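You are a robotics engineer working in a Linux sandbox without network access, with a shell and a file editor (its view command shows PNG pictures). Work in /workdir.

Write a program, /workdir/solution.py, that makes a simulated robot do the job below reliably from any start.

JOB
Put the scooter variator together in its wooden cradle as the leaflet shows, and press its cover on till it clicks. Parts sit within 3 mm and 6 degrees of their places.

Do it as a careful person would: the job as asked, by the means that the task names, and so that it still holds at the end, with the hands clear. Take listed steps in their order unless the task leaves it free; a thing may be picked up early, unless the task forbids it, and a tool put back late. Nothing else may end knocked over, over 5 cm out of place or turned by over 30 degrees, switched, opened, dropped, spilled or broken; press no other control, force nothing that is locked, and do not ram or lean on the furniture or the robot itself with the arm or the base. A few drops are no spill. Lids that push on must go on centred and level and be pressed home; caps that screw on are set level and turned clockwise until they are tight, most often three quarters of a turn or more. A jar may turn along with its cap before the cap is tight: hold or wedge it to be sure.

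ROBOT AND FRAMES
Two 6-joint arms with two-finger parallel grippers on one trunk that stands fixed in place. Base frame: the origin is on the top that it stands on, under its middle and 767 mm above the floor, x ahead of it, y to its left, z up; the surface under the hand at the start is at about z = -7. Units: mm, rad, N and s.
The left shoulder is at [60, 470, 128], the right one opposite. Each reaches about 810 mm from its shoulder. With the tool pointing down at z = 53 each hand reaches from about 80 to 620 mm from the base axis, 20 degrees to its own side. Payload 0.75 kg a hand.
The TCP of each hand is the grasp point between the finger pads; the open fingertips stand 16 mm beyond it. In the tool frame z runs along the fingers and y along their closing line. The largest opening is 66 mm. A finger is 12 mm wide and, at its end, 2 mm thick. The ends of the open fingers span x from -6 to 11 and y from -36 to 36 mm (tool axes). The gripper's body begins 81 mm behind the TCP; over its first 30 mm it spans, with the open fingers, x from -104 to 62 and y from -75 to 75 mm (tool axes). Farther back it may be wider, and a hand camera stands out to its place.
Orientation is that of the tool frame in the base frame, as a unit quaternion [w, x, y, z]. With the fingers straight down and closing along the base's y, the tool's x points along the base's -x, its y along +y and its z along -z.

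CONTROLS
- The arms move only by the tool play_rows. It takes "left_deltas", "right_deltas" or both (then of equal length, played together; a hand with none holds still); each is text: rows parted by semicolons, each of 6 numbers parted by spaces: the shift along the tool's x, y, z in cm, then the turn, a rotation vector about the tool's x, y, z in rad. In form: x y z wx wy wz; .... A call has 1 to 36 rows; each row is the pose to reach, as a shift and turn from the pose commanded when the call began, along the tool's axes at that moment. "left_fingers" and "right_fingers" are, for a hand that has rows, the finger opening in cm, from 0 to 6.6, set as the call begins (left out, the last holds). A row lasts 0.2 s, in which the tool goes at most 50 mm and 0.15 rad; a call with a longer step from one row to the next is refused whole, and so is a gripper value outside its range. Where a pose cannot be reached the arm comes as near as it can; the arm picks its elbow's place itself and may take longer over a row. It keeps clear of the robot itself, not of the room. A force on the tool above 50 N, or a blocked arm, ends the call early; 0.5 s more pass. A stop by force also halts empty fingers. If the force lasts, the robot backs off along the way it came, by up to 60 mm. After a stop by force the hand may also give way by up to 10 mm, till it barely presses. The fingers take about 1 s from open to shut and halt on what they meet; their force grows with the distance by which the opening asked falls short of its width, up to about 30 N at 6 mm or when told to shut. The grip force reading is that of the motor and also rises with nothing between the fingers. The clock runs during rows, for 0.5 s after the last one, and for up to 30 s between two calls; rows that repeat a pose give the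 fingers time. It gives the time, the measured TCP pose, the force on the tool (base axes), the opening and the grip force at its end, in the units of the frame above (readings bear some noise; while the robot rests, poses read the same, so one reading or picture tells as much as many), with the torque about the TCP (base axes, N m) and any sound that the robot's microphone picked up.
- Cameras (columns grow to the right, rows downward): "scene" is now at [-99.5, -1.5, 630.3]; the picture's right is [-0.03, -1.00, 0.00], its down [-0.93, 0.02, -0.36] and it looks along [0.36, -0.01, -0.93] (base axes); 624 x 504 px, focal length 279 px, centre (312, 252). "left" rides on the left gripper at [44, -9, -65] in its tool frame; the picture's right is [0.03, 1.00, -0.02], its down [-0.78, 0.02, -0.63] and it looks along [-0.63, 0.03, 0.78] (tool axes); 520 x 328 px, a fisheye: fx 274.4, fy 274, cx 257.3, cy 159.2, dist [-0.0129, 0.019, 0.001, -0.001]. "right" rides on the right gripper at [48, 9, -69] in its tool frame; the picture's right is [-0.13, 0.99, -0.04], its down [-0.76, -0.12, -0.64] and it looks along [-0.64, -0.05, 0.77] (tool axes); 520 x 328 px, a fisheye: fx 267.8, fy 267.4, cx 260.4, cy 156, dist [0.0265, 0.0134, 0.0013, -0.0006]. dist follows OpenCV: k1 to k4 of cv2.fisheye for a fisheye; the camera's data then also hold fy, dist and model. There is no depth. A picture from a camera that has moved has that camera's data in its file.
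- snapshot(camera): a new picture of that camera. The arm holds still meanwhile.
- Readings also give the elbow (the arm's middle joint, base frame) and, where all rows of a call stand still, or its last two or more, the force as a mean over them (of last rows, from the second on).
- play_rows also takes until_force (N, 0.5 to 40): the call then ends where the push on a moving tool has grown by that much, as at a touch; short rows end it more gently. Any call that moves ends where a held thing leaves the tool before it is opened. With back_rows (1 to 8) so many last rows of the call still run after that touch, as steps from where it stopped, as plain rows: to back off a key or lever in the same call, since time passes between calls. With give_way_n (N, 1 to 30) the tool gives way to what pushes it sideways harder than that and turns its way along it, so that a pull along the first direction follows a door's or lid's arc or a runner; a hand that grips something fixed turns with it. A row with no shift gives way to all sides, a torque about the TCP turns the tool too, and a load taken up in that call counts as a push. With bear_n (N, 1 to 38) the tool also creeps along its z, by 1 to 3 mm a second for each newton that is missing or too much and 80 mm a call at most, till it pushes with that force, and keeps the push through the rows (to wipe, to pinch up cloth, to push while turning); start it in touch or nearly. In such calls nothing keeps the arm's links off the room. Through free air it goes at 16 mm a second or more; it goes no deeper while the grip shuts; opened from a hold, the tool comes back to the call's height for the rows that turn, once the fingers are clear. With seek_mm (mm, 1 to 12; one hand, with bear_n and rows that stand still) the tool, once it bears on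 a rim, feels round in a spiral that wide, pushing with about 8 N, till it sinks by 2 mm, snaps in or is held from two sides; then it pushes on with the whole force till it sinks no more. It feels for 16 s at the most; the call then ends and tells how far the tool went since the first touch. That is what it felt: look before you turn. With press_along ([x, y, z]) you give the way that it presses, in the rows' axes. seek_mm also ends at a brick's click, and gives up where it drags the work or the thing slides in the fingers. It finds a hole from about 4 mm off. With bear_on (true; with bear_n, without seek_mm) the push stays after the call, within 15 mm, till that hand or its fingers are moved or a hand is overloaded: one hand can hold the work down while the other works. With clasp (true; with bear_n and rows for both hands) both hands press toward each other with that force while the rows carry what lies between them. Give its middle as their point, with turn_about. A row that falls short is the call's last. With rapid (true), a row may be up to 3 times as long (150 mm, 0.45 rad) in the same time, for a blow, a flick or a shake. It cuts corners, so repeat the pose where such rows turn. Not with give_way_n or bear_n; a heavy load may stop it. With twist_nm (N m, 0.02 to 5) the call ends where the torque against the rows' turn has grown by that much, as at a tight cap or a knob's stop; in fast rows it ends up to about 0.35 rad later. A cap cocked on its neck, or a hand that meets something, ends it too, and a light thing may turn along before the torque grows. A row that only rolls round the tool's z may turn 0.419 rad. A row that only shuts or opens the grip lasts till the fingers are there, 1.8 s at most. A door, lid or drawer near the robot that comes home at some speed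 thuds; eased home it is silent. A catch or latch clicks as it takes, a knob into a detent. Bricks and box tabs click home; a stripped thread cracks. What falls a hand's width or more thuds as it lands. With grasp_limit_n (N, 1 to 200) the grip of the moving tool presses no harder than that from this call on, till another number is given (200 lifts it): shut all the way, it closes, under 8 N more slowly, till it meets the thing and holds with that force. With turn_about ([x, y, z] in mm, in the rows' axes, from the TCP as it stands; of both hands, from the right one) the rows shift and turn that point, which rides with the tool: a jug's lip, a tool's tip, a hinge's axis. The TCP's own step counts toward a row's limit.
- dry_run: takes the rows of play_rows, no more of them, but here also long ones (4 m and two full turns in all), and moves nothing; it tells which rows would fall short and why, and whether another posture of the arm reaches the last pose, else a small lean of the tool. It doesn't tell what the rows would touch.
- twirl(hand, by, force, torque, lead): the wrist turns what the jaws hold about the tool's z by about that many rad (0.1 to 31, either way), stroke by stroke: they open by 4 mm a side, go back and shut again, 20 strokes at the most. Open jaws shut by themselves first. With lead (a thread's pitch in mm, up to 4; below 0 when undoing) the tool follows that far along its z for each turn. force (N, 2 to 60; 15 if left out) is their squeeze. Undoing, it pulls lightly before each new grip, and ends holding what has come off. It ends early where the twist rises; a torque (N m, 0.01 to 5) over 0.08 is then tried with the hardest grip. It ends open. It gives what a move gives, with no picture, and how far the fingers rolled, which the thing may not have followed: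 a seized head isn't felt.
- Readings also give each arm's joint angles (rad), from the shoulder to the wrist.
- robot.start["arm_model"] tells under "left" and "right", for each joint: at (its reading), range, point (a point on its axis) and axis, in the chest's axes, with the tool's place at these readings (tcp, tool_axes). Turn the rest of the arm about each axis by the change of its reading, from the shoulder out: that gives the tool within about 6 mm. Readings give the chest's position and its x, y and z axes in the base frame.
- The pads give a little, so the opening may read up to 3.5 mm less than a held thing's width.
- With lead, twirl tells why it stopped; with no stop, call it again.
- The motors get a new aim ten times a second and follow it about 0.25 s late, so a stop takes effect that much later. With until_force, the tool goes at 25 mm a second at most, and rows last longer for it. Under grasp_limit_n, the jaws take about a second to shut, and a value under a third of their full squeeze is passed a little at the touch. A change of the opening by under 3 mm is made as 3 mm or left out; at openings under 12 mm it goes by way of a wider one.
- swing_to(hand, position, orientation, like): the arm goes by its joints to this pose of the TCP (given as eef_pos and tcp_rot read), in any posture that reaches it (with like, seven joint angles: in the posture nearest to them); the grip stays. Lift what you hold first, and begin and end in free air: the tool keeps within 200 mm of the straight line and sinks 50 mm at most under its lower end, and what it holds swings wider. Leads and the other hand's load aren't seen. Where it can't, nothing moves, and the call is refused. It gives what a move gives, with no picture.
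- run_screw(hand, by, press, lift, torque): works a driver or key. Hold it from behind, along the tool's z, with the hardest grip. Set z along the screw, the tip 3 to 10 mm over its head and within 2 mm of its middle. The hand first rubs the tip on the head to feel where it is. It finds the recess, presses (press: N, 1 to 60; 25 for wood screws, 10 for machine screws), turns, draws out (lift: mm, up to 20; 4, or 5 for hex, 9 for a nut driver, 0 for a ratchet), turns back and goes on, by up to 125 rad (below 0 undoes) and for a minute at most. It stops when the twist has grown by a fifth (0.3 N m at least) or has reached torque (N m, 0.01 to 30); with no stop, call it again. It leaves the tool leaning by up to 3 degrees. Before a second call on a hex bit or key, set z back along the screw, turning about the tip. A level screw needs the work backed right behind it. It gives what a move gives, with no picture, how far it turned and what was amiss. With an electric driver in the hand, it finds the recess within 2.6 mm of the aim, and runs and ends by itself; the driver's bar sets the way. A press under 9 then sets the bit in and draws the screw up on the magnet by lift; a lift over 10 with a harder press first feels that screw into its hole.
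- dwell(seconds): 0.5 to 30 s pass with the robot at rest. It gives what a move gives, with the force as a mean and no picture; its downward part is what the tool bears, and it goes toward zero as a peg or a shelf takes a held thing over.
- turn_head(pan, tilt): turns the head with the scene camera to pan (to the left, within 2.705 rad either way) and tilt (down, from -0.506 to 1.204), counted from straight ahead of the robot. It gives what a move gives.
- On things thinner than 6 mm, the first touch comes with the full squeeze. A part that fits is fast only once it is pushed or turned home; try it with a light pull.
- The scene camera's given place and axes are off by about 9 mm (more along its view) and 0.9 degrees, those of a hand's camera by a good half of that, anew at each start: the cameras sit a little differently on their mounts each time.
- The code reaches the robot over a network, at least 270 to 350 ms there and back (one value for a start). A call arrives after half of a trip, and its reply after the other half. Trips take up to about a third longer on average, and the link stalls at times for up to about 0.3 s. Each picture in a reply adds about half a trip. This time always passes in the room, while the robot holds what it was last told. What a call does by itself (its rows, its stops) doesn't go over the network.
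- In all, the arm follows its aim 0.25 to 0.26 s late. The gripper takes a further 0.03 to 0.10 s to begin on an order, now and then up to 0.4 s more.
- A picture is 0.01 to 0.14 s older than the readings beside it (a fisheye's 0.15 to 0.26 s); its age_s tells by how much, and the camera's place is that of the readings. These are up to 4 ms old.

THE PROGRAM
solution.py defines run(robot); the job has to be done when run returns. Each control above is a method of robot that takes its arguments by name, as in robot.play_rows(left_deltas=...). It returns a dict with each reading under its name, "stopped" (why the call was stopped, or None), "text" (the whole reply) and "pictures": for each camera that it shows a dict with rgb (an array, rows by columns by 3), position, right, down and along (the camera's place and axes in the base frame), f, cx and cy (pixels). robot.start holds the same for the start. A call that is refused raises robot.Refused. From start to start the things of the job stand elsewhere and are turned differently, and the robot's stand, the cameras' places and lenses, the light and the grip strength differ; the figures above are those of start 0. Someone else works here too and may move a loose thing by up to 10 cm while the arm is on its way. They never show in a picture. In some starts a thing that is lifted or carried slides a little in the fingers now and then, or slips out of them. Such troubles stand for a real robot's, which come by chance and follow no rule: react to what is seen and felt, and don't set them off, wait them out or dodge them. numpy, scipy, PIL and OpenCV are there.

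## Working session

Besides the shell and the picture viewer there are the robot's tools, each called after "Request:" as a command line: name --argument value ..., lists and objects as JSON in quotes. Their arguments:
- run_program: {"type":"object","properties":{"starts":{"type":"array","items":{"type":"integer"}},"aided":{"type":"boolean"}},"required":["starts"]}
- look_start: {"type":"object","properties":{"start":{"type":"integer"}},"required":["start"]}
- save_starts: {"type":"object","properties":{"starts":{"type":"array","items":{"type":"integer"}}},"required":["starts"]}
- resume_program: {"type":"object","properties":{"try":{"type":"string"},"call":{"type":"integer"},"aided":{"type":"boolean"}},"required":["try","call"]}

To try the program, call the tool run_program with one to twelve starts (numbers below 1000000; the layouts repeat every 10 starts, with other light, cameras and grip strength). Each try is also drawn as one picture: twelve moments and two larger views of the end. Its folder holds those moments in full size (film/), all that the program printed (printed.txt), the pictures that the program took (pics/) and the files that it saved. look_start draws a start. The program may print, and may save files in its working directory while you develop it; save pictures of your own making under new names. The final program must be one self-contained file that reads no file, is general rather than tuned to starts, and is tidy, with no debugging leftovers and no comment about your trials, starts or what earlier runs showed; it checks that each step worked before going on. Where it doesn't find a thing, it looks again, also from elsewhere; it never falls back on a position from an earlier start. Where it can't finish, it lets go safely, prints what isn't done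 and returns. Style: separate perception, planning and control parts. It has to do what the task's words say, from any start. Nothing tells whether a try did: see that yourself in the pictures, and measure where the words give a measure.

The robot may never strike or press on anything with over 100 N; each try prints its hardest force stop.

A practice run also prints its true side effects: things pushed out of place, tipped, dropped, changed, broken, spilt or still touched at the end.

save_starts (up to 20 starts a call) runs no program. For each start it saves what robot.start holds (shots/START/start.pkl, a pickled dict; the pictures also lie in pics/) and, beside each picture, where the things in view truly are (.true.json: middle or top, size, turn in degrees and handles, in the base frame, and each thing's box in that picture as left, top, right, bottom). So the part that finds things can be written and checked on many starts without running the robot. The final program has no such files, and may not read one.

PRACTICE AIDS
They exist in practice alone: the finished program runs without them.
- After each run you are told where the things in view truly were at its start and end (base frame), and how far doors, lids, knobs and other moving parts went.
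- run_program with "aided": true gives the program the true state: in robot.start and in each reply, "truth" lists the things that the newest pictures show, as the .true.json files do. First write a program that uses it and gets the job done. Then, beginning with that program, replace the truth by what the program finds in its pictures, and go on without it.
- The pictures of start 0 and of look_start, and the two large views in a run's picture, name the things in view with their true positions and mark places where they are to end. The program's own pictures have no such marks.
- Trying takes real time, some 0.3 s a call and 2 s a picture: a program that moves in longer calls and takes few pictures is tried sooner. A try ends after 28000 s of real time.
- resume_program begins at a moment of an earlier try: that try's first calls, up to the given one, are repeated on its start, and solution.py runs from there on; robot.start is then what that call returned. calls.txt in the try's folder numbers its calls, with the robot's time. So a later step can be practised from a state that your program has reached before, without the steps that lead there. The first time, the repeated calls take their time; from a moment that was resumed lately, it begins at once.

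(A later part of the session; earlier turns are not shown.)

```bash
cd /workdir && cat src/20_views.py src/25_fit.py src/28_bench.py
```

```text
# ======================================================================================
# Perception: pictures
# ======================================================================================

def sample(image, pixels):
    """Bilinear image values at pixel positions of any shape (..., 2)."""
    flat = np.asarray(pixels, np.float32).reshape(-1, 2)
    padded = np.zeros((len(flat) // 1024 + 1, 1024, 2), np.float32)
    padded.reshape(-1, 2)[:len(flat)] = flat
    values = cv2.remap(image, padded, None, cv2.INTER_LINEAR)
    values = values.reshape(-1, *image.shape[2:])[:len(flat)]
    return values.reshape(pixels.shape[:-1] + image.shape[2:])


def blur(image, sigma):
    return cv2.GaussianBlur(image.astype(np.float32), (0, 0), sigma)


def gradients(image, sigma):
    """Colour change per pixel, rightward and downward."""
    soft = blur(image, sigma)
    return [cv2.Scharr(soft, -1, *order, scale=1 / 32) for order in ((1, 0), (0, 1))]


def disc(radius):
    return cv2.getStructuringElement(cv2.MORPH_ELLIPSE, (2 * radius + 1, 2 * radius + 1))


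def told_camera_pose(picture):
    axes = np.transpose([picture["right"], picture["down"], picture["along"]])
    return pose_of(Rotation.from_matrix(axes).as_matrix(), picture["position"])


class Lens:
    """A pinhole or fisheye projection."""

    def __init__(self, picture):
        self.focal = np.array([picture["f"], picture.get("fy", picture["f"])])
        self.centre = np.array([picture["cx"], picture["cy"]])
        self.fisheye = picture.get("model") == "fisheye"
        self.terms = [*picture["dist"][::-1], 1.0] if self.fisheye else None

    def project(self, points):
        radius = np.hypot(points[..., 0], points[..., 1]) + 1e-9
        angle = np.minimum(np.arctan2(radius, points[..., 2]), 1.5)
        reach = angle * np.polyval(self.terms, angle ** 2) if self.fisheye else np.tan(angle)
        return points[..., :2] * (reach / radius)[..., None] * self.focal + self.centre

    def rays(self, pixels):
        flat = (np.asarray(pixels, float) - self.centre) / self.focal
        reach = length(flat) + 1e-9
        angle = reach if self.fisheye else np.arctan(reach)
        for _ in range(8 if self.fisheye else 0):
            angle = reach / np.polyval(self.terms, angle ** 2)
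        return np.concatenate([flat * (np.sin(angle) / reach)[..., None], np.cos(angle)[..., None]], -1)


class View:
    """A picture with the pose of its camera; for a hand camera also the state of that hand."""

    def __init__(self, picture, rig=None, joints=None, opening=None):
        self.rgb, self.lens = np.ascontiguousarray(picture["rgb"]), Lens(picture)
        self.picture, self.rig, self.joints, self.opening = picture, rig, joints, opening
        self.camera = told_camera_pose(picture)
        if rig:
            self.place()

    def place(self):
        """Takes over the present calibration of the arm."""
        self.tool = self.rig.tool_pose(self.joints)
        self.camera = self.tool @ self.rig.mount
        vars(self).pop("clear", None)

    @property
    def eye(self):
        return self.camera[:3, 3]

    def project(self, points):
        return self.lens.project((points - self.eye) @ self.camera[:3, :3])

    def rays(self, pixels):
        return self.lens.rays(pixels) @ self.camera[:3, :3].T

    def on_level(self, pixels, height):
        """Where the pixels' rays meet a level plane."""
        rays = self.rays(pixels)
        return self.eye + rays * ((height - self.eye[2]) / np.minimum(rays[..., 2], -0.05))[..., None]

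    @cached_property
    def evened(self):
        """The picture with its contrast evened out between light and dark."""
        return np.sqrt(self.rgb + np.float32(16)) * 24

    @cached_property
    def gradients(self):
        return gradients(self.evened, 0.7)

    @cached_property
    def grain(self):
        """The size of the gradient where the picture shows nothing but noise."""
        right, down = self.gradients
        return 1.0 + float(np.percentile(np.hypot(length(right), length(down))[:120], 25))

    @cached_property
    def edge_field(self):
        return edge_field(*self.gradients, 2.5 * self.grain)

    @cached_property
    def clear(self):
        """1 where the picture shows the room, 0 on the fingers and along the border."""
        mask = np.zeros(self.rgb.shape[:2], np.float32)
        mask[1:-1, 1:-1] = 1
        if self.rig:
            sections = np.array([Fingers(self.opening).section(depth) for depth in range(0, 96, 5)])
            for side in (1, -1):
                pixels = np.round(self.project(apply(self.tool, sections * (1, side, 1)))).astype(np.int32)
                for pair in itertools.pairwise(pixels):
                    cv2.fillConvexPoly(mask, cv2.convexHull(np.vstack(pair)), 0)
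        return cv2.erode(mask, disc(2))

    def shows(self, points):
        return sample(self.clear, self.project(np.asarray(points, float))) > 0.99

    def edge_strength(self, pixels, normals):
        """How much more the colour changes along the given directions than across them."""
        right, down = (sample(gradient, pixels) for gradient in self.gradients)
        cos, sin = normals[..., :1], normals[..., 1:]
        excess = (right * cos + down * sin) ** 2 - (down * cos - right * sin) ** 2
        return np.sqrt(np.maximum(excess.sum(-1), 0))


def edge_field(right, down, floor):
    """Edge directions as vectors of twice the angle; of length 1 where contrast is well over floor."""
    xx, yy, xy = (right * right).sum(-1), (down * down).sum(-1), (right * down).sum(-1)
    return np.dstack([xx - yy, 2 * xy]) / (xx + yy + floor ** 2)[..., None]


# ======================================================================================
# Perception: fitting edge models
# ======================================================================================

FOUND = 0.36        # the least match that counts as seeing a part
SURE = 0.5          # a match that leaves no doubt
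SIGHT_STEPS = np.r_[0.5, np.arange(1, 12), np.arange(12, 48, 1.6)]


def visible_edges(thing, view, blockers=()):
    """Points, pixels, picture normals and pixels per mm of the edge samples that a view shows."""
    edges = np.vstack([thing.shape.edges, thing.shape.outlines(thing.to_own(view.eye))])
    edges = edges[view.shows(thing.to_base(edges[:, :3]))]
    points = thing.to_base(edges[:, :3])
    sight = points[:, None] + unit(view.eye - points)[:, None] * SIGHT_STEPS[:, None]
    free = ~np.any([body.contains(sight).any(1) for body in (thing, *blockers)], axis=0)
    points, tangents = points[free], edges[free, 3:] @ thing.pose[:3, :3].T
    pixels = view.project(points)
    along = view.project(points + 0.5 * tangents) - view.project(points - 0.5 * tangents)
    return points, pixels, unit(along)[:, ::-1] * (1, -1), length(along)


def doubled(normals):
    return np.c_[normals[:, 0] ** 2 - normals[:, 1] ** 2, 2 * normals[:, 0] * normals[:, 1]]


def nearest_edges(view, pixels, normals, reach):
    """For each sample, how far along its normal the picture's edge lies, and how sure that is."""
    offsets = np.arange(-reach - 0.5, reach + 0.6, 0.5)
    profile = view.edge_strength(pixels[:, None] + normals[:, None] * offsets[:, None], normals[:, None])
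    before, here, after = profile[:, :-2], profile[:, 1:-1], profile[:, 2:]
    appeal = np.sqrt(here) * ((here > before) & (here >= after)) * np.exp(-(offsets[1:-1] / reach) ** 2)
    best = np.arange(len(pixels)), appeal.argmax(1)
    before, here, after = before[best], here[best], after[best]
    between = 0.25 * (after - before) / np.maximum(2 * here - before - after, 1e-6)
    sureness = (appeal[best] > 0) * here ** 2 / (here ** 2 + (3 * view.grain) ** 2)
    return offsets[1:-1][best[1]] + np.clip(between, -0.25, 0.25), sureness


def assess(thing, views, blockers=()):
    """Sets the share of the thing's edges that the views bear out, and the evidence for it."""
    agreed = total = 0.0
    for view in views:
        _, pixels, normals, lengths = visible_edges(thing, view, blockers)
        agreed += (sample(view.edge_field, pixels) * doubled(normals)).sum(1) @ lengths
        total += lengths.sum()
    thing.match, thing.evidence = agreed / max(total, 25.0), agreed - 0.3 * total
    return thing


def fit(guess, views, freedom, reaches=(4, 3, 2, 1.5, 1.5), blockers=(), axes=np.eye(3), prior=None):
    """Moves a thing until its edges lie on those of the views.

    freedom gives the likely departure from prior (by default the guess): three shifts and
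    three turns along axes, and optionally the scale.
    """
    freedom = np.r_[freedom, 0.0][:7]
    prior, thing = prior or guess, guess.at(guess.pose)
    for reach in reaches:
        rows, misses, weights = [], [], []
        for view in views:
            points, pixels, normals, _ = visible_edges(thing, view, blockers)
            miss, sureness = nearest_edges(view, pixels, normals, reach)
            pull = np.stack([((view.project(points + 0.1 * e) - pixels) * normals).sum(1) * 10
                             for e in np.eye(3)], 1)
            lever = points - thing.position
            rows.append(np.c_[pull @ axes, np.cross(lever, pull) @ axes, (pull * lever).sum(1)])
            misses.append(miss)
            weights.append(sureness)
        rows, misses, weights = np.vstack(rows) * freedom, np.hstack(misses), np.hstack(weights)
        gone = np.r_[(thing.position - prior.position) @ axes,
                     untwist(thing.pose @ inverse(prior.pose))[3:] @ axes, thing.scale / prior.scale - 1]
        gone, step = gone / np.where(freedom > 0, freedom, np.inf), np.zeros(7)
        for tolerance in (reach, reach / 2, reach / 3):
            weighted = rows.T * (weights / (1 + ((misses - rows @ step) / tolerance) ** 2))
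            step = np.linalg.solve(weighted @ rows + np.eye(7), weighted @ misses - gone)
        step = step * freedom
        rotation = turn(axes @ step[3:6], 1.0)[:3, :3] @ thing.pose[:3, :3]
        thing = Thing(thing.shape, pose_of(rotation, thing.position + axes @ step[:3]),
                      thing.scale * (1 + step[6]))
    return assess(thing, views, blockers)


def sweep(guesses, views, offsets, softness=1.0, blockers=()):
    """Tries each guess at each offset; returns the guesses at their best offsets, best first."""
    fields = [blur(view.edge_field, softness) for view in views]
    found = []
    for guess in guesses:
        votes = np.zeros(len(offsets))
        for view, soft in zip(views, fields):
            points, _, normals, lengths = (part[::2] for part in visible_edges(guess, view, blockers))
            moved = sample(soft, view.project(points + offsets[:, None]))
            votes += ((moved * doubled(normals)).sum(-1) - 0.2) @ lengths
        found.append(guess.at(shift(*offsets[votes.argmax()]) @ guess.pose))
        found[-1].evidence = votes.max()
    return sorted(found, key=lambda thing: -thing.evidence)


def level_offsets(radius, step):
    steps = np.arange(-np.floor(radius / step), np.floor(radius / step) + 1) * step
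    offsets = grid(steps, steps, [0])
    return offsets[length(offsets) <= radius + 0.01]


# ======================================================================================
# Perception: the bench
# ======================================================================================

class Bench:
    """What is known of the work place: the board, the fixtures round it and the parts."""

    def __init__(self, board, shoulders):
        self.board, self.table = board, board.position[2] - BOARD.thickness
        self.pulley, self.loose, self.fitted, self.stands, self.phantoms = None, [], [], [], []
        feet = [shift(*shoulder[:2]) for shoulder in shoulders]
        self.fixtures = [Thing(Shape(drum(55, -10, 25), drum(35, 0, 700),
                                     *[block(115, 115, -10, 20, pose=foot) for foot in feet],
                                     *[drum(105, 0, 170, foot) for foot in feet]), np.eye(4))]

    @property
    def leaflet(self):
        """The space kept free for the leaflet, which leans back from the board's far edge."""
        lean = shift(BOARD.half_x + 2) @ turn(Y, 33 * DEG) @ shift(40)
        return Thing(Shape(block(40, 255, -40, 350, pose=lean)), self.board.pose, self.board.scale)

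    @property
    def parts(self):
        return [*filter(None, [self.pulley]), *self.fitted, *self.loose]

    def missing(self, shape):
        return shape.count - sum(part.shape is shape for part in self.parts)

    def clashes(self, part):
        """Whether a part would lie within a small one that is known already."""
        return any(other.shape.count > 1 and other.distance(part.position) < 4.5 for other in self.parts)

    def admit(self, part):
        """Adds a loose part that is missing; a faint one isn't believed where a closer look found nothing."""
        refuted = part.match < SURE and any(length(part.position - spot) < 8 for spot in self.phantoms)
        if part.match > FOUND and self.missing(part.shape) > 0 and not self.clashes(part) and not refuted:
            self.loose.append(part)
            if part.shape is PLATE and not self.fitted and part.position[2] > self.board.position[2] + 5:
                self.stands = [Thing(STAND, part.pose, part.scale)]

    def forget(self, part):
        self.loose, self.fitted = ([other for other in parts if other is not part] for parts in (self.loose, self.fitted))

    def move_pulley(self, pulley):
        for part in self.fitted:
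            part.pose = pulley.pose @ inverse(self.pulley.pose) @ part.pose
        self.pulley = pulley

    def move_board(self, board):
        for thing in (*self.parts, *self.stands):
            if self.off_board(thing.position) < 0:
                thing.pose = board.pose @ inverse(self.board.pose) @ thing.pose
        self.board = board

    def free_seats(self, shape):
        seats = [self.pulley.pose @ pose_of(seat[:3, :3], seat[:3, 3] * self.pulley.scale) for seat in shape.seats]
        return [seat for seat in seats
                if not any(part.shape is shape and length(part.position - seat[:3, 3]) < 8 for part in self.fitted)]

    def free_spots(self, part):
        """The roomiest places on the board to set a part down."""
        points = self.ground(5.0)
        aside = np.abs(self.board.to_own(points)[..., None, :2] - BOARD.grooves[:, :2]) - (11, BOARD.groove_half)
        rooms = [-self.off_board(points), aside.max(-1).min(-1), self.leaflet.distance(points) / 3]
        rooms += [thing.distance(points + 8 * Z) / 2 for thing in (*self.parts, *self.stands, *self.fixtures)
                  if thing is not part]
        room, spots = np.min(rooms, axis=0), []
        while len(spots) < 4 and room.max() > part.shape.girth + 2:
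            spots.append(points.reshape(-1, 3)[room.argmax()])
            room[length(points - spots[-1]) < 60] = 0
        return spots

    def on_pulley(self, part):
        return length((part.position - self.pulley.position)[:2]) < PULLEY.cradle_outer * part.scale

    def others(self, part):
        """The parts near enough to hide the given one."""
        return [other for other in self.parts if other is not part and other.distance(part.position) < 70]

    def off_board(self, points):
        """How far points lie outside the board's outline; below zero within it."""
        return (np.abs(self.board.to_own(points)[..., :2]) - (BOARD.half_x, BOARD.half_y)).max(-1)

    def wedges(self, part):
        """Whether the part is a roller that lies across a groove, its faces pinched by the rails."""
        aside = np.abs(self.board.to_own(part.position) - BOARD.grooves)
        return (part.shape is ROLLER and abs(part.pose[:3, 1] @ self.board.pose[:3, 0]) > 0.97
                and (aside < (4, BOARD.groove_half + 6, 14)).all(1).any())

    def level(self, points):
        """The height of the board or the table under points."""
        return np.where(self.off_board(points) < 0, self.board.position[2], self.table)

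    def ground(self, cell, middle=None, reach=130):
        """A map of points on the board and the table: all round the board, or round a point."""
        xs, ys = np.arange(-300, 190, cell), np.arange(-420, 480, cell)
        if middle is not None:
            xs, ys = apply(inverse(self.board.pose), middle)[:2, None] + np.arange(-reach, reach, cell)
        points = apply(self.board.pose, grid(xs, ys, [0])).reshape(len(xs), len(ys), 3)
        points[..., 2] = self.level(points)
        return points

    def distance(self, points, ignore=()):
        """How far points are from everything but the ignored things."""
        bodies = [self.board, self.leaflet, *self.fixtures, *self.stands]
        bodies += [part for part in self.parts if length(points - part.position).min() < 110]
        return np.min([points[..., 2] - self.table,
                       *[body.distance(points) for body in bodies if body not in ignore]], axis=0)
```

```bash
cd /workdir && cat src/30_calibration.py src/35_find.py src/40_assembly.py
```

```text
# ======================================================================================
# Perception: calibrating the arms and their cameras
# ======================================================================================

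class Rig:
    """An arm's kinematics and camera mount, with corrections to what the robot tells of them."""
    likely_errors = np.r_[0.03, 0.01, 0.01, 0.03, 0.03, 0.03,       # zeros of the joints
                          4.0, 4.0, 4.0, 0.008, 0.008, 0.008,       # shift and turn of the camera
                          2.0, 2.0, 2.0, 0.003, 0.003,              # shift and tilt of the shoulder
                          0.005, 0.005, 0.005]                      # bending under the arm's weight

    def __init__(self, start, hand):
        self.hand, self.chain = hand, Chain(start, hand)
        self.told_mount = inverse(self.chain.start_pose) @ told_camera_pose(start["pictures"][hand])
        self.adjust(np.zeros_like(self.likely_errors))

    def adjust(self, errors, stand=np.eye(4)):
        shoulder = shift(*self.chain.shoulder)
        self.errors = errors
        self.mount = shift(*errors[6:9]) @ self.told_mount @ turn(errors[9:12], 1.0)
        self.base = stand @ shoulder @ twist([*errors[12:17], 0]) @ inverse(shoulder)

    def offsets(self, joints):
        upper, fore, hand = np.sin(np.cumsum(joints[[1, 2, 4]]) + (0.2, 0, 0))
        shoulder, elbow, wrist = self.errors[17:] * (1.4 * upper + fore + 0.3 * hand - 1.2, fore + 0.3 * hand - 0.9, hand)
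        return self.errors[:6] + (0, shoulder, elbow, 0, wrist, 0)

    def tool_pose(self, joints):
        return self.base @ self.chain.forward(joints + self.offsets(joints))

    def joints_for(self, pose):
        joints = self.chain.solve(inverse(self.base) @ pose)
        return joints - self.offsets(joints - self.errors[:6])

    def room(self, pose):
        return self.chain.room(self.joints_for(pose))


def sight_fingers(views):
    """Finds the fingers in the mean of one hand's pictures, and moves its camera mount to suit.

    Returns a function that gives the misses on the fingers' outline with the present mount.
    """
    rig, first = views[0].rig, views[0]
    picture = dict(first.picture, rgb=np.mean([view.rgb for view in views], 0).astype(np.uint8))
    mean = View(picture, rig, first.joints, np.median([view.opening for view in views]))
    mean.clear = np.ones_like(mean.clear)
    steps = np.arange(-14, 14.1, 1.0)
    fingers = sweep([Thing(Fingers(mean.opening), mean.tool)], [mean], grid(steps, steps, steps[::2]), 2.0)[0]
    fingers = fit(fingers, [mean], (5, 5, 5, 0.01, 0.01, 0.01), (8, 6, 4, 3, 2, 1.5))
    if fingers.match < 0.5:
        raise Setback(f"the {rig.hand} camera doesn't show its fingers")
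    points, pixels, normals, _ = visible_edges(fingers, mean)
    points, mount = fingers.to_own(points), inverse(fingers.pose) @ mean.camera
    rig.adjust(np.r_[rig.errors[:6], (mount - rig.told_mount)[:3, 3],
                     untwist(inverse(rig.told_mount) @ mount)[3:], rig.errors[12:]])
    return lambda: ((mean.lens.project(apply(inverse(rig.mount), points)) - pixels) * normals).sum(1)


def patch_shift(window, patch):
    """Where a patch lies in a window, from its middle; None without a good and sharp match."""
    scores = cv2.matchTemplate(window, patch, cv2.TM_CCOEFF_NORMED)
    _, best, _, (x, y) = cv2.minMaxLoc(scores)
    if best < 0.8 or min(x, y) == 0 or max(x, y) == len(scores) - 1:
        return None
    near = scores[y - 1:y + 2, x - 1:x + 2].astype(float)
    cross = (near[2, 2] + near[0, 0] - near[0, 2] - near[2, 0]) / 4
    curve = np.array([[near[1, 0] + near[1, 2] - 2 * best, cross], [cross, near[0, 1] + near[2, 1] - 2 * best]])
    if np.linalg.eigvalsh(curve)[1] > -0.025:
        return None
    slope = (near[1, 2] - near[1, 0]) / 2, (near[2, 1] - near[0, 1]) / 2
    return (x, y) - np.linalg.solve(curve, slope) - len(scores) // 2


class Marks:
    """Stains, corners and other marks on the ground, each seen in several views."""
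    half = 11

    def __init__(self, views, ground, reach, count):
        """ground is a map of points; marks are sought within reach cells, count of them a view."""
        maps = [self.flattened(view, ground) for view in views]
        wide, tracks = self.half + reach, []
        fresh = np.zeros(ground.shape[:2], np.uint8)
        fresh[wide:-wide, wide:-wide] = 1
        for own, (image, valid) in enumerate(maps):
            corners = cv2.goodFeaturesToTrack(np.tanh(image / 6), count, 0.02, self.half,
                                              mask=valid & fresh, blockSize=11)
            for x, y in [] if corners is None else corners[:, 0].astype(int):
                patch = image[y - self.half:y + self.half + 1, x - self.half:x + self.half + 1]
                track = [(own, x, y)]
                for other, (rival, usable) in enumerate(maps):
                    if other != own and usable[y, x]:
                        step = patch_shift(rival[y - wide:y + wide + 1, x - wide:x + wide + 1], patch)
                        if step is not None and usable[round(y + step[1]), round(x + step[0])]:
                            track.append((other, x + step[0], y + step[1]))
                if len(track) >= 3:
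                    tracks.append(track)
                    cv2.circle(fresh, (x, y), 4, 0, -1)
        if len(tracks) < 20:
            raise Setback("the hand cameras show too few marks to calibrate the arms")
        sightings, sizes = np.vstack(tracks), [len(track) for track in tracks]
        self.views, self.seer = views, sightings[:, 0].astype(int)
        self.mark, self.firsts = np.repeat(np.arange(len(tracks)), sizes), np.cumsum([0, *sizes[:-1]])
        points = np.stack([ndimage.map_coordinates(ground[..., k], sightings.T[:0:-1], order=1)
                           for k in range(3)], 1)
        cameras = np.array([view.camera for view in views])[self.seer]
        self.sights = np.einsum("nij,ni->nj", cameras[:, :3, :3], points - cameras[:, :3, 3])
        self.trust = np.ones(len(points))

    def flattened(self, view, ground):
        """The view's fine detail laid on the ground, and where that is fit for matching."""
        pixels, sight = view.project(ground), view.eye - ground
        valid = (sample(view.clear, pixels) > 0.99) & (sight[..., 2] > 0.5 * length(sight))
        image = sample(blur(view.rgb.mean(2), 0.5), pixels)
        kernel = np.ones((2 * self.half + 5,) * 2)
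        return blur(image, 0.8) - blur(image, 4), cv2.erode(valid.astype(np.uint8), kernel, borderValue=0)

    def triangulate(self):
        """The marks' places, how unsure their heights are, and each sighting's miss in pixels."""
        for view in self.views:
            view.place()
        cameras, focal = np.array([view.camera for view in self.views])[self.seer], self.views[0].lens.focal[0]
        eyes, rays = cameras[:, :3, 3], np.einsum("nij,nj->ni", cameras[:, :3, :3], unit(self.sights))
        pulls = np.eye(3) - rays[:, :, None] * rays[:, None]
        pulls *= ((self.trust * focal / length(self.sights)) ** 2)[:, None, None]
        spread = np.linalg.inv(np.add.reduceat(pulls, self.firsts) + 1e-12 * np.eye(3))
        points = (spread @ np.add.reduceat(pulls @ eyes[..., None], self.firsts))[..., 0]
        return points, np.sqrt(spread[:, 2, 2] + 1), np.cross(rays, unit(points[self.mark] - eyes)) * focal


def calibrate(views, bench):
    """Finds the rigs' errors, the stand's tilt and the table's height, such that all views agree."""
    rigs = list(dict.fromkeys(view.rig for view in views))
    finger_misses = [sight_fingers([view for view in views if view.rig is rig]) for rig in rigs]
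    state = np.r_[np.hstack([rig.errors / Rig.likely_errors for rig in rigs]), 0, 0, bench.table]

    def adopt(state):
        for rig, errors in zip(rigs, state[:-3].reshape(len(rigs), -1)):
            rig.adjust(errors * Rig.likely_errors, turn((*state[-3:-1], 0), 0.01))
        for view in views:
            view.place()
        bench.table = state[-1]

    def misses(state, marks, on_table, noise):
        adopt(state)
        points, _, sighted = marks.triangulate()
        return np.r_[(sighted * marks.trust[:, None]).ravel(), (points[:, 2] - bench.table) * on_table,
                     np.hstack([miss() for miss in finger_misses]) * 0.7, state[:-1] * noise]

    for cell, reach, count, noises in ((1.6, 24, 25, (8, 4, 2, 1)), (0.9, 6, 40, (1, 0.5, 0.3)),
                                       (0.7, 3, 60, (0.3, 0.25, 0.25))):
        adopt(state)
        marks = Marks(views, bench.ground(cell), reach, count)
        for noise in noises:
            for _ in range(3):
                points, unsure, sighted = marks.triangulate()
                marks.trust = 1 / np.hypot(1, length(sighted) / noise)
            rise = (points[:, 2] - bench.table) / unsure
            terms = marks, (bench.off_board(points) > 15) / unsure / (1 + (rise / noise / 1.5) ** 2), noise
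            now = misses(state, *terms)
            slopes = [(misses(state + nudge, *terms) - now) * 1000 for nudge in np.eye(len(state)) / 1000]
            state = state - np.linalg.lstsq(np.transpose(slopes), now, rcond=None)[0]
            adopt(state)
    if np.median(length(marks.triangulate()[2])) > 1.0:
        raise Setback("the arms could not be calibrated")


# ======================================================================================
# Perception: finding the parts
# ======================================================================================

def overhead(views, points):
    """Colours and edge field of the views merged on a map; what lies at its points comes out sharp."""
    colours, edges = (np.zeros((*points.shape[:2], depth), np.float32) for depth in (3, 2))
    total = 1e-6
    for view in views:
        pixels, sight = view.project(points), view.eye - points
        weight = np.clip(unit(sight)[..., 2] - 0.4, 0, 1) * (200 / length(sight)) ** 4
        weight = np.float32(weight * (sample(view.clear, pixels) > 0.99))[..., None]
        image = sample(view.evened, pixels)
        colours += weight * image
        edges += weight * edge_field(*gradients(image, 0.6), 2.5 * view.grain)
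        total = total + weight
    return colours / total, edges / (total + 0.03)


def roundness(edges, radius, width):
    """For each cell of an edge field, the share of a circle round it that runs along edges."""
    steps = np.arange(-int(radius + 2 * width), int(radius + 2 * width) + 1)
    spokes = grid(steps, steps)[:, ::-1]
    band = np.exp(-0.5 * ((length(spokes) - radius) / width) ** 2)
    kernels = (doubled(unit(spokes)).T * band / band.sum()).reshape(2, len(steps), len(steps))
    return sum(cv2.filter2D(edges[..., k], -1, kernels[k]) for k in (0, 1))


def peaks(score, points, floor, spacing):
    """The points at which a map's score is highest within spacing cells, best first."""
    found = (score > floor) & (score == cv2.dilate(score, disc(spacing)))
    return points[found][np.argsort(-score[found])]


def likely_spots(shape, scale, colours, edges, points):
    """Points of a merged map that have the shape's girth and, for small parts, its colour."""
    cell = length(points[1, 0, :2] - points[0, 0, :2])
    score = np.maximum(roundness(edges, shape.girth * scale / cell, (1 + shape.girth / 40) / cell), 0)
    if shape is ROLLER:
        yellow = blur(shape.tint(colours), 3 / cell)
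        score *= np.clip(cv2.morphologyEx(yellow, cv2.MORPH_TOPHAT, disc(round(15 / cell))) / 90, 0, 1) ** 2
    if shape is SLIDE:
        white = blur(shape.tint(colours), 0.8)
        lighter = np.minimum(white - 2.0 * cv2.medianBlur(np.uint8(white / 2), round(14 / cell) * 2 + 1),
                             cv2.morphologyEx(white, cv2.MORPH_TOPHAT, disc(round(10 / cell))))
        angular = blur(length(edges), 4 / cell) - length(blur(edges, 4 / cell)) / 2
        score = angular * np.sqrt(blur(np.maximum(lighter, 0), 3.5 / cell) / 100)
    return peaks(score, points, 0.12, round(shape.girth / cell))


def best_views(views, point, blockers, count=4):
    """Near views of a point, from different sides."""
    def hidden(view):
        sight = point + np.outer(np.arange(10, 120, 3), unit(view.eye - point))
        return any(body.contains(sight).any() for body in blockers)

    def appeal(view):
        novelty = min([0.7, *(angle_between(view.eye - point, other.eye - point) for other in chosen)])
        return (0.4 + novelty) / length(view.eye - point) ** 2

    chosen, rest = [], [view for view in views if view.shows(point) and unit(view.eye - point)[2] > 0.35
                        and not hidden(view)]
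    while rest and len(chosen) < count:
        chosen.append(rest.pop(np.argmax([appeal(view) for view in rest])))
    return chosen


def locate(shape, scale, ground, views, blockers=()):
    """The way of resting near a point on the ground that the views bear out best; it may be askew."""
    guesses = [Thing(shape, pose_of(rest[:3, :3], ground + scale * rest[:3, 3]), scale) for rest in shape.rests]
    rivals = []
    for guess in sweep(guesses, views, level_offsets(10, 1.5), 1.0, blockers):
        if len(rivals) < 6 and all(length(untwist(inverse(rival.pose) @ guess.pose)[3:]) > 0.6 for rival in rivals):
            rivals.append(guess)
    level, askew = (max((fit(guess, views, (3, 3, 2, tilt, tilt, 0.2), reaches, blockers) for guess in rivals),
                        key=lambda thing: thing.evidence)
                    for tilt, reaches in ((0.02, (3, 2, 1.5, 1.5)), (0.3, (6, 5, 4, 3, 2, 1.5, 1.5))))
    return askew if askew.match > max(SURE, level.match + 0.1) else level


MAP_HEIGHT = 13.5   # all parts have their widest outline at about this height


def find_board(views, height):
    """The blue patch whose outline comes closest to a rectangle of the board's size."""
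    cell, best = 2.0, None
    plane = grid(np.arange(-100, 700, cell), np.arange(-600, 600, cell), [height]).reshape(-1, int(1200 / cell), 3)
    blueness = blur(np.log1p(overhead(views, plane)[0]) @ np.float32([-2, 0, 2]), 1.0)
    for threshold in np.arange(-0.2, 1.0, 0.04):
        mask = cv2.morphologyEx(np.uint8(blueness > threshold), cv2.MORPH_OPEN, disc(1))
        for outline in cv2.findContours(mask, cv2.RETR_EXTERNAL, cv2.CHAIN_APPROX_SIMPLE)[0]:
            if cv2.contourArea(outline) * cell ** 2 < BOARD.half_x * BOARD.half_y:
                continue
            corners = cv2.boxPoints(cv2.minAreaRect(outline))[:, ::-1] * cell + plane[0, 0, :2]
            short, long = sorted(np.diff(corners[:3], axis=0), key=length)
            scales = np.array([length(short) / BOARD.half_x, length(long) / BOARD.half_y]) / 2
            filled = cv2.contourArea(cv2.convexHull(outline)) * cell ** 2 / length(short) / length(long)
            match = 1 - np.abs(np.log(scales)).sum() - 3 * (1 - filled)
            if match > (best.match if best else 0.65):
                pose = shift(*corners.mean(0), height) @ turn(Z, wrap(heading(short), np.pi))
                best = Thing(BOARD, pose, scales[1], match)
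    return best


def measure_board(bench, views):
    """Finds the exact place of the board, and from its size that of the parts."""
    rough = find_board(views, bench.table + BOARD.thickness) or bench.board
    fits = [fit(Thing(BOARD, rough.pose, rough.scale + more), views, (5, 5, 1, 0, 0, 0.02, 0.03), (8, 6, 4, 3, 2, 1.5))
            for more in (0, 0.015, 0.03)]
    board = max(fits, key=lambda board: board.match)
    if board.match < FOUND:
        raise Setback("the parts board was not found")
    return board


def find_pulley(bench, views):
    points = bench.ground(1.25, bench.board.position) + MAP_HEIGHT * Z
    for spot in likely_spots(PULLEY, bench.board.scale, *overhead(views, points), points)[:3]:
        seeing = best_views(views, spot, (), 10)
        pulley = locate(PULLEY, bench.board.scale, spot - MAP_HEIGHT * Z, seeing[:5])
        if pulley.match > FOUND:
            return fit(pulley, seeing, (2, 2, 2, 0.005, 0.005, 0.05, 0.003))
    raise Setback("the pulley was not found")


def take_stock(bench, views, middle=None):
    """Strikes out the loose parts that have gone and adds those that have turned up; returns fainter finds."""
    points = bench.ground(1.25, middle) + MAP_HEIGHT * Z
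    merged, scale, suspects = overhead(views, points), bench.pulley.scale, []
    for part in list(bench.loose):
        seeing = best_views(views, part.position, bench.others(part))
        if len(seeing) > 1 and not bench.on_pulley(part) and (middle is None or length((part.position - middle)[:2]) < 70):
            if fit(part, seeing, (1, 1, 1, 0.01, 0.01, 0.05), (3, 2, 1.5), bench.others(part)).match < 0.8 * FOUND:
                bench.loose.remove(part)
    for shape in (COVER, PLATE, ROLLER, SLIDE):
        faint = []
        for spot in likely_spots(shape, scale, *merged, points):
            if bench.missing(shape) < 1 or len(faint) > 24:
                break
            near = [part for part in bench.parts if part.distance(spot) < 70]
            if bench.distance(spot[None])[0] > 2 and (seeing := best_views(views, spot, near)):
                part = locate(shape, scale, spot - MAP_HEIGHT * Z, seeing, near)
                part.match -= 0.14 * (len(seeing) == 1)
                LOG('   cand',shape.name,spot,len(seeing),round(part.match,2)) if part.match>0.3 else 0
                (bench.admit if part.match > SURE else faint.append)(part)
        for part in sorted(faint, key=lambda part: -part.match):
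            (bench.admit if part.match > FOUND else suspects.append)(part)
    return suspects


# ======================================================================================
# Perception: the assembly and the part in the fingers
# ======================================================================================

def track_pulley(bench, views):
    """Takes in how the pulley has turned in its cradle, and how the board has moved with all on it."""
    old = bench.pulley
    moved = sweep([old], views, level_offsets(20, 1.5), 1.5, bench.fitted)[0]
    guesses = [old.at(moved.pose @ turn(Z, angle * DEG)) for angle in range(-24, 25, 2)]
    guess = sweep(guesses, views, level_offsets(1.5, 0.75), 1.0, bench.fitted)[0]
    inside = [part.at(guess.pose @ inverse(old.pose) @ part.pose) for part in bench.fitted]
    pulley = fit(guess, views, (1, 1, 0.5, 0.002, 0.002, 0.03), blockers=inside)
    LOG('  track',untwist(inverse(old.pose)@pulley.pose)*K6,'%.2f'%pulley.match)
    if pulley.match < FOUND:
        raise Setback("the pulley is no longer where it was")
    way = (pulley.position - old.position)[:2]
    if length(way) > 1.0:
        board = bench.board.at(shift(*way) @ bench.board.pose)
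        bench.move_board(fit(board, views, (0.1, 0.1, 0, 0, 0, 0.03), (8, 6, 4, 3, 2, 1.5)))
    bench.move_pulley(pulley)


def sits(part, seat):
    """Whether a part is well within what its seat allows."""
    miss = inverse(seat) @ part.pose
    if part.shape is ROLLER:
        angle = np.arccos(min(1.0, abs(miss[1, 1])))
    elif part.shape is COVER:
        angle = angle_between(miss[:3, 2], Z)
    else:
        angle = min(length(untwist(miss @ twin)[3:]) for twin in part.shape.twins)
    return length(miss[:2, 3]) < 2.4 and miss[2, 3] < part.shape.play[0] and angle < part.shape.play[1] * DEG


def track_cover(bench, views):
    """Whether the cover lies on the pulley; once it is down, it shows where the hidden pulley is."""
    bench.fitted = [part for part in bench.fitted if part.shape is not COVER]
    seat = bench.free_seats(COVER)[0]
    guess = sweep([Thing(COVER, seat, bench.pulley.scale)], views, level_offsets(20, 1.5), 1.5)[0]
    cover = fit(guess, views, (2, 2, 2, 0.05, 0.05, 0), (8, 6, 4, 3, 2, 1.5))
    way = shift(*(cover.position - seat[:3, 3])[:2])
    if cover.match > SURE and sits(cover, way @ seat):
        bench.move_pulley(bench.pulley.at(way @ bench.pulley.pose))
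    return cover.match > SURE


def colour_spots(bench, shape, views):
    """Free points in and over the pulley at which the views show a small part's colour, best first."""
    steps = np.arange(-70, 71, 2)
    points = bench.pulley.to_base(grid(steps, steps, np.arange(-11, 20, 2)))
    points = points[bench.distance(points) > (-3 if shape is ROLLER else 2)]
    total = seen = 0
    for view in views:
        tint, clear = shape.tint(view.evened), view.clear.copy()
        for part in bench.parts:
            if part.shape is shape:
                cv2.fillConvexPoly(clear, cv2.convexHull(np.int32(view.project(part.points))), 0)
        size, pixels = shape.girth * view.lens.focal[0] / length(view.eye - bench.pulley.position), view.project(points)
        shown = sample(clear, pixels) > 0.99
        total, seen = total + shown * sample(blur(tint, size / 2) - blur(tint, 1.5 * size), pixels), seen + shown
    score = total / np.maximum(seen, 1) * (seen > 1)
    while score.max() > 25:
        yield (spot := points[score.argmax()])
        score[length(points - spot) < 10] = 0


def resting_poses(bench, shape, middle):
    """The poses in which a large part would come to rest on what lies round a point."""
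    relief, heights = bench.ground(3.0, middle, 150), np.arange(0, 60, 2)
    for row in relief:
        row[:, 2] += ((bench.distance(row[:, None] + np.outer(heights, Z)) < 1) * heights).max(1)
    spots = relief[::2, ::2]
    for spot in spots[length((spots - middle)[..., :2]) < 100]:
        under = relief[length((relief - spot)[..., :2]) < shape.girth * bench.pulley.scale] - spot
        faces = ConvexHull([*under, -200 * Z]).equations
        face = max(faces[faces[:, 2] > 0.01], key=lambda face: face[3] / face[2])
        yield shift(*spot - face[3] / face[2] * Z) @ turn(unit(np.cross(Z, face[:3])), angle_between(Z, face[:3]))


def fit_askew(bench, guess, views):
    """Fits a part that may lie in any attitude near the guess."""
    freedom, near = (3, 3, 3, 0.3, 0.3, 0.3), bench.others(guess)
    guess = fit(guess, views, freedom, (8, 6, 5, 4), near)
    if guess.shape is PLATE:
        guess = sweep([guess.at(guess.pose @ spin) for spin in spun(120, 3, shift())], views, np.zeros((1, 3)))[0]
    return fit(guess, views, freedom, (3, 2, 1.5, 1.5), near)


def find_stray(bench, shape, views, middle):
    """A part that lies askew, if one is seen: a small one in or on the pulley, a large one near the given point."""
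    if shape.count > 1:
        spots = itertools.islice(colour_spots(bench, shape, views), 5)
        rounds = ([shift(*spot) @ tumble for tumble in shape.tumbles] for spot in spots)
    else:
        rounds = [resting_poses(bench, shape, middle)]
    offsets = np.array([offset for offset in grid(*[range(-6, 7, 2)] * 3) if length(offset) < 6.5])
    for poses in rounds:
        guesses = sweep([Thing(shape, pose, bench.pulley.scale) for pose in poses], views, offsets, 2.0)
        fits = [fit_askew(bench, guess, views) for guess in guesses[:16]]
        if fits := [part for part in fits if part.match > SURE and part.evidence > 90 and not bench.clashes(part)]:
            return max(fits, key=lambda part: part.evidence)
    return None


def check_seats(bench, shape, views):
    """Takes in which seats hold a part of this shape; those that sit badly count as loose."""
    bench.fitted = [part for part in bench.fitted if part.shape is not shape]
    bench.loose = [part for part in bench.loose if part.shape is not shape or not bench.on_pulley(part)]
    under, seats = [bench.pulley, *bench.fitted], bench.free_seats(shape)

    def take_in(part):
        LOG('    seen',REL(bench.pulley,part),'%.2f/%.0f'%(part.match,part.evidence),any(sits(part,seat) for seat in seats))
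        if part.match > SURE and not bench.clashes(part):
            (bench.fitted if any(sits(part, seat) for seat in seats) else bench.loose).append(part)

    for seat in seats:
        snug = fit(Thing(shape, seat, bench.pulley.scale), views, (1.5, 1.5, 1, 0.02, 0.02, 0.06), blockers=under)
        if snug.match > FOUND:
            askew = fit_askew(bench, snug, views)
            take_in(askew if askew.match > snug.match + 0.05 and askew.evidence > max(90, snug.evidence) else snug)
    while bench.missing(shape) > 0 and (stray := find_stray(bench, shape, views, bench.pulley.position)):
        LOG('    stray')
        take_in(stray)


def sight_load(load, view):
    """The held part as the hand's camera shows it; load is where it was last, in the tool frame."""
    axes, steps, pivot = view.tool[:3, :3], np.arange(-5, 5.1), shift(*Fingers.tips - 3 * Z)
    steady = fit(load.at(view.tool @ load.pose), [view], (1, 0.3, 0.5, 0.02, 0.1, 0.03), axes=axes)
    guesses = [load.at(view.tool @ pivot @ turn(Y, angle * DEG) @ inverse(pivot) @ load.pose)
               for angle in ([0] if load.shape is ROLLER else range(-30, 31, 2))]
    slid = sweep(guesses, [view], grid(steps, [0], steps) @ axes.T)[0]
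    slid = fit(slid, [view], (2, 0.3, 2, 0.02, 0.1, 0.03), axes=axes)
    return slid if slid.match > steady.match + 0.03 else steady
```

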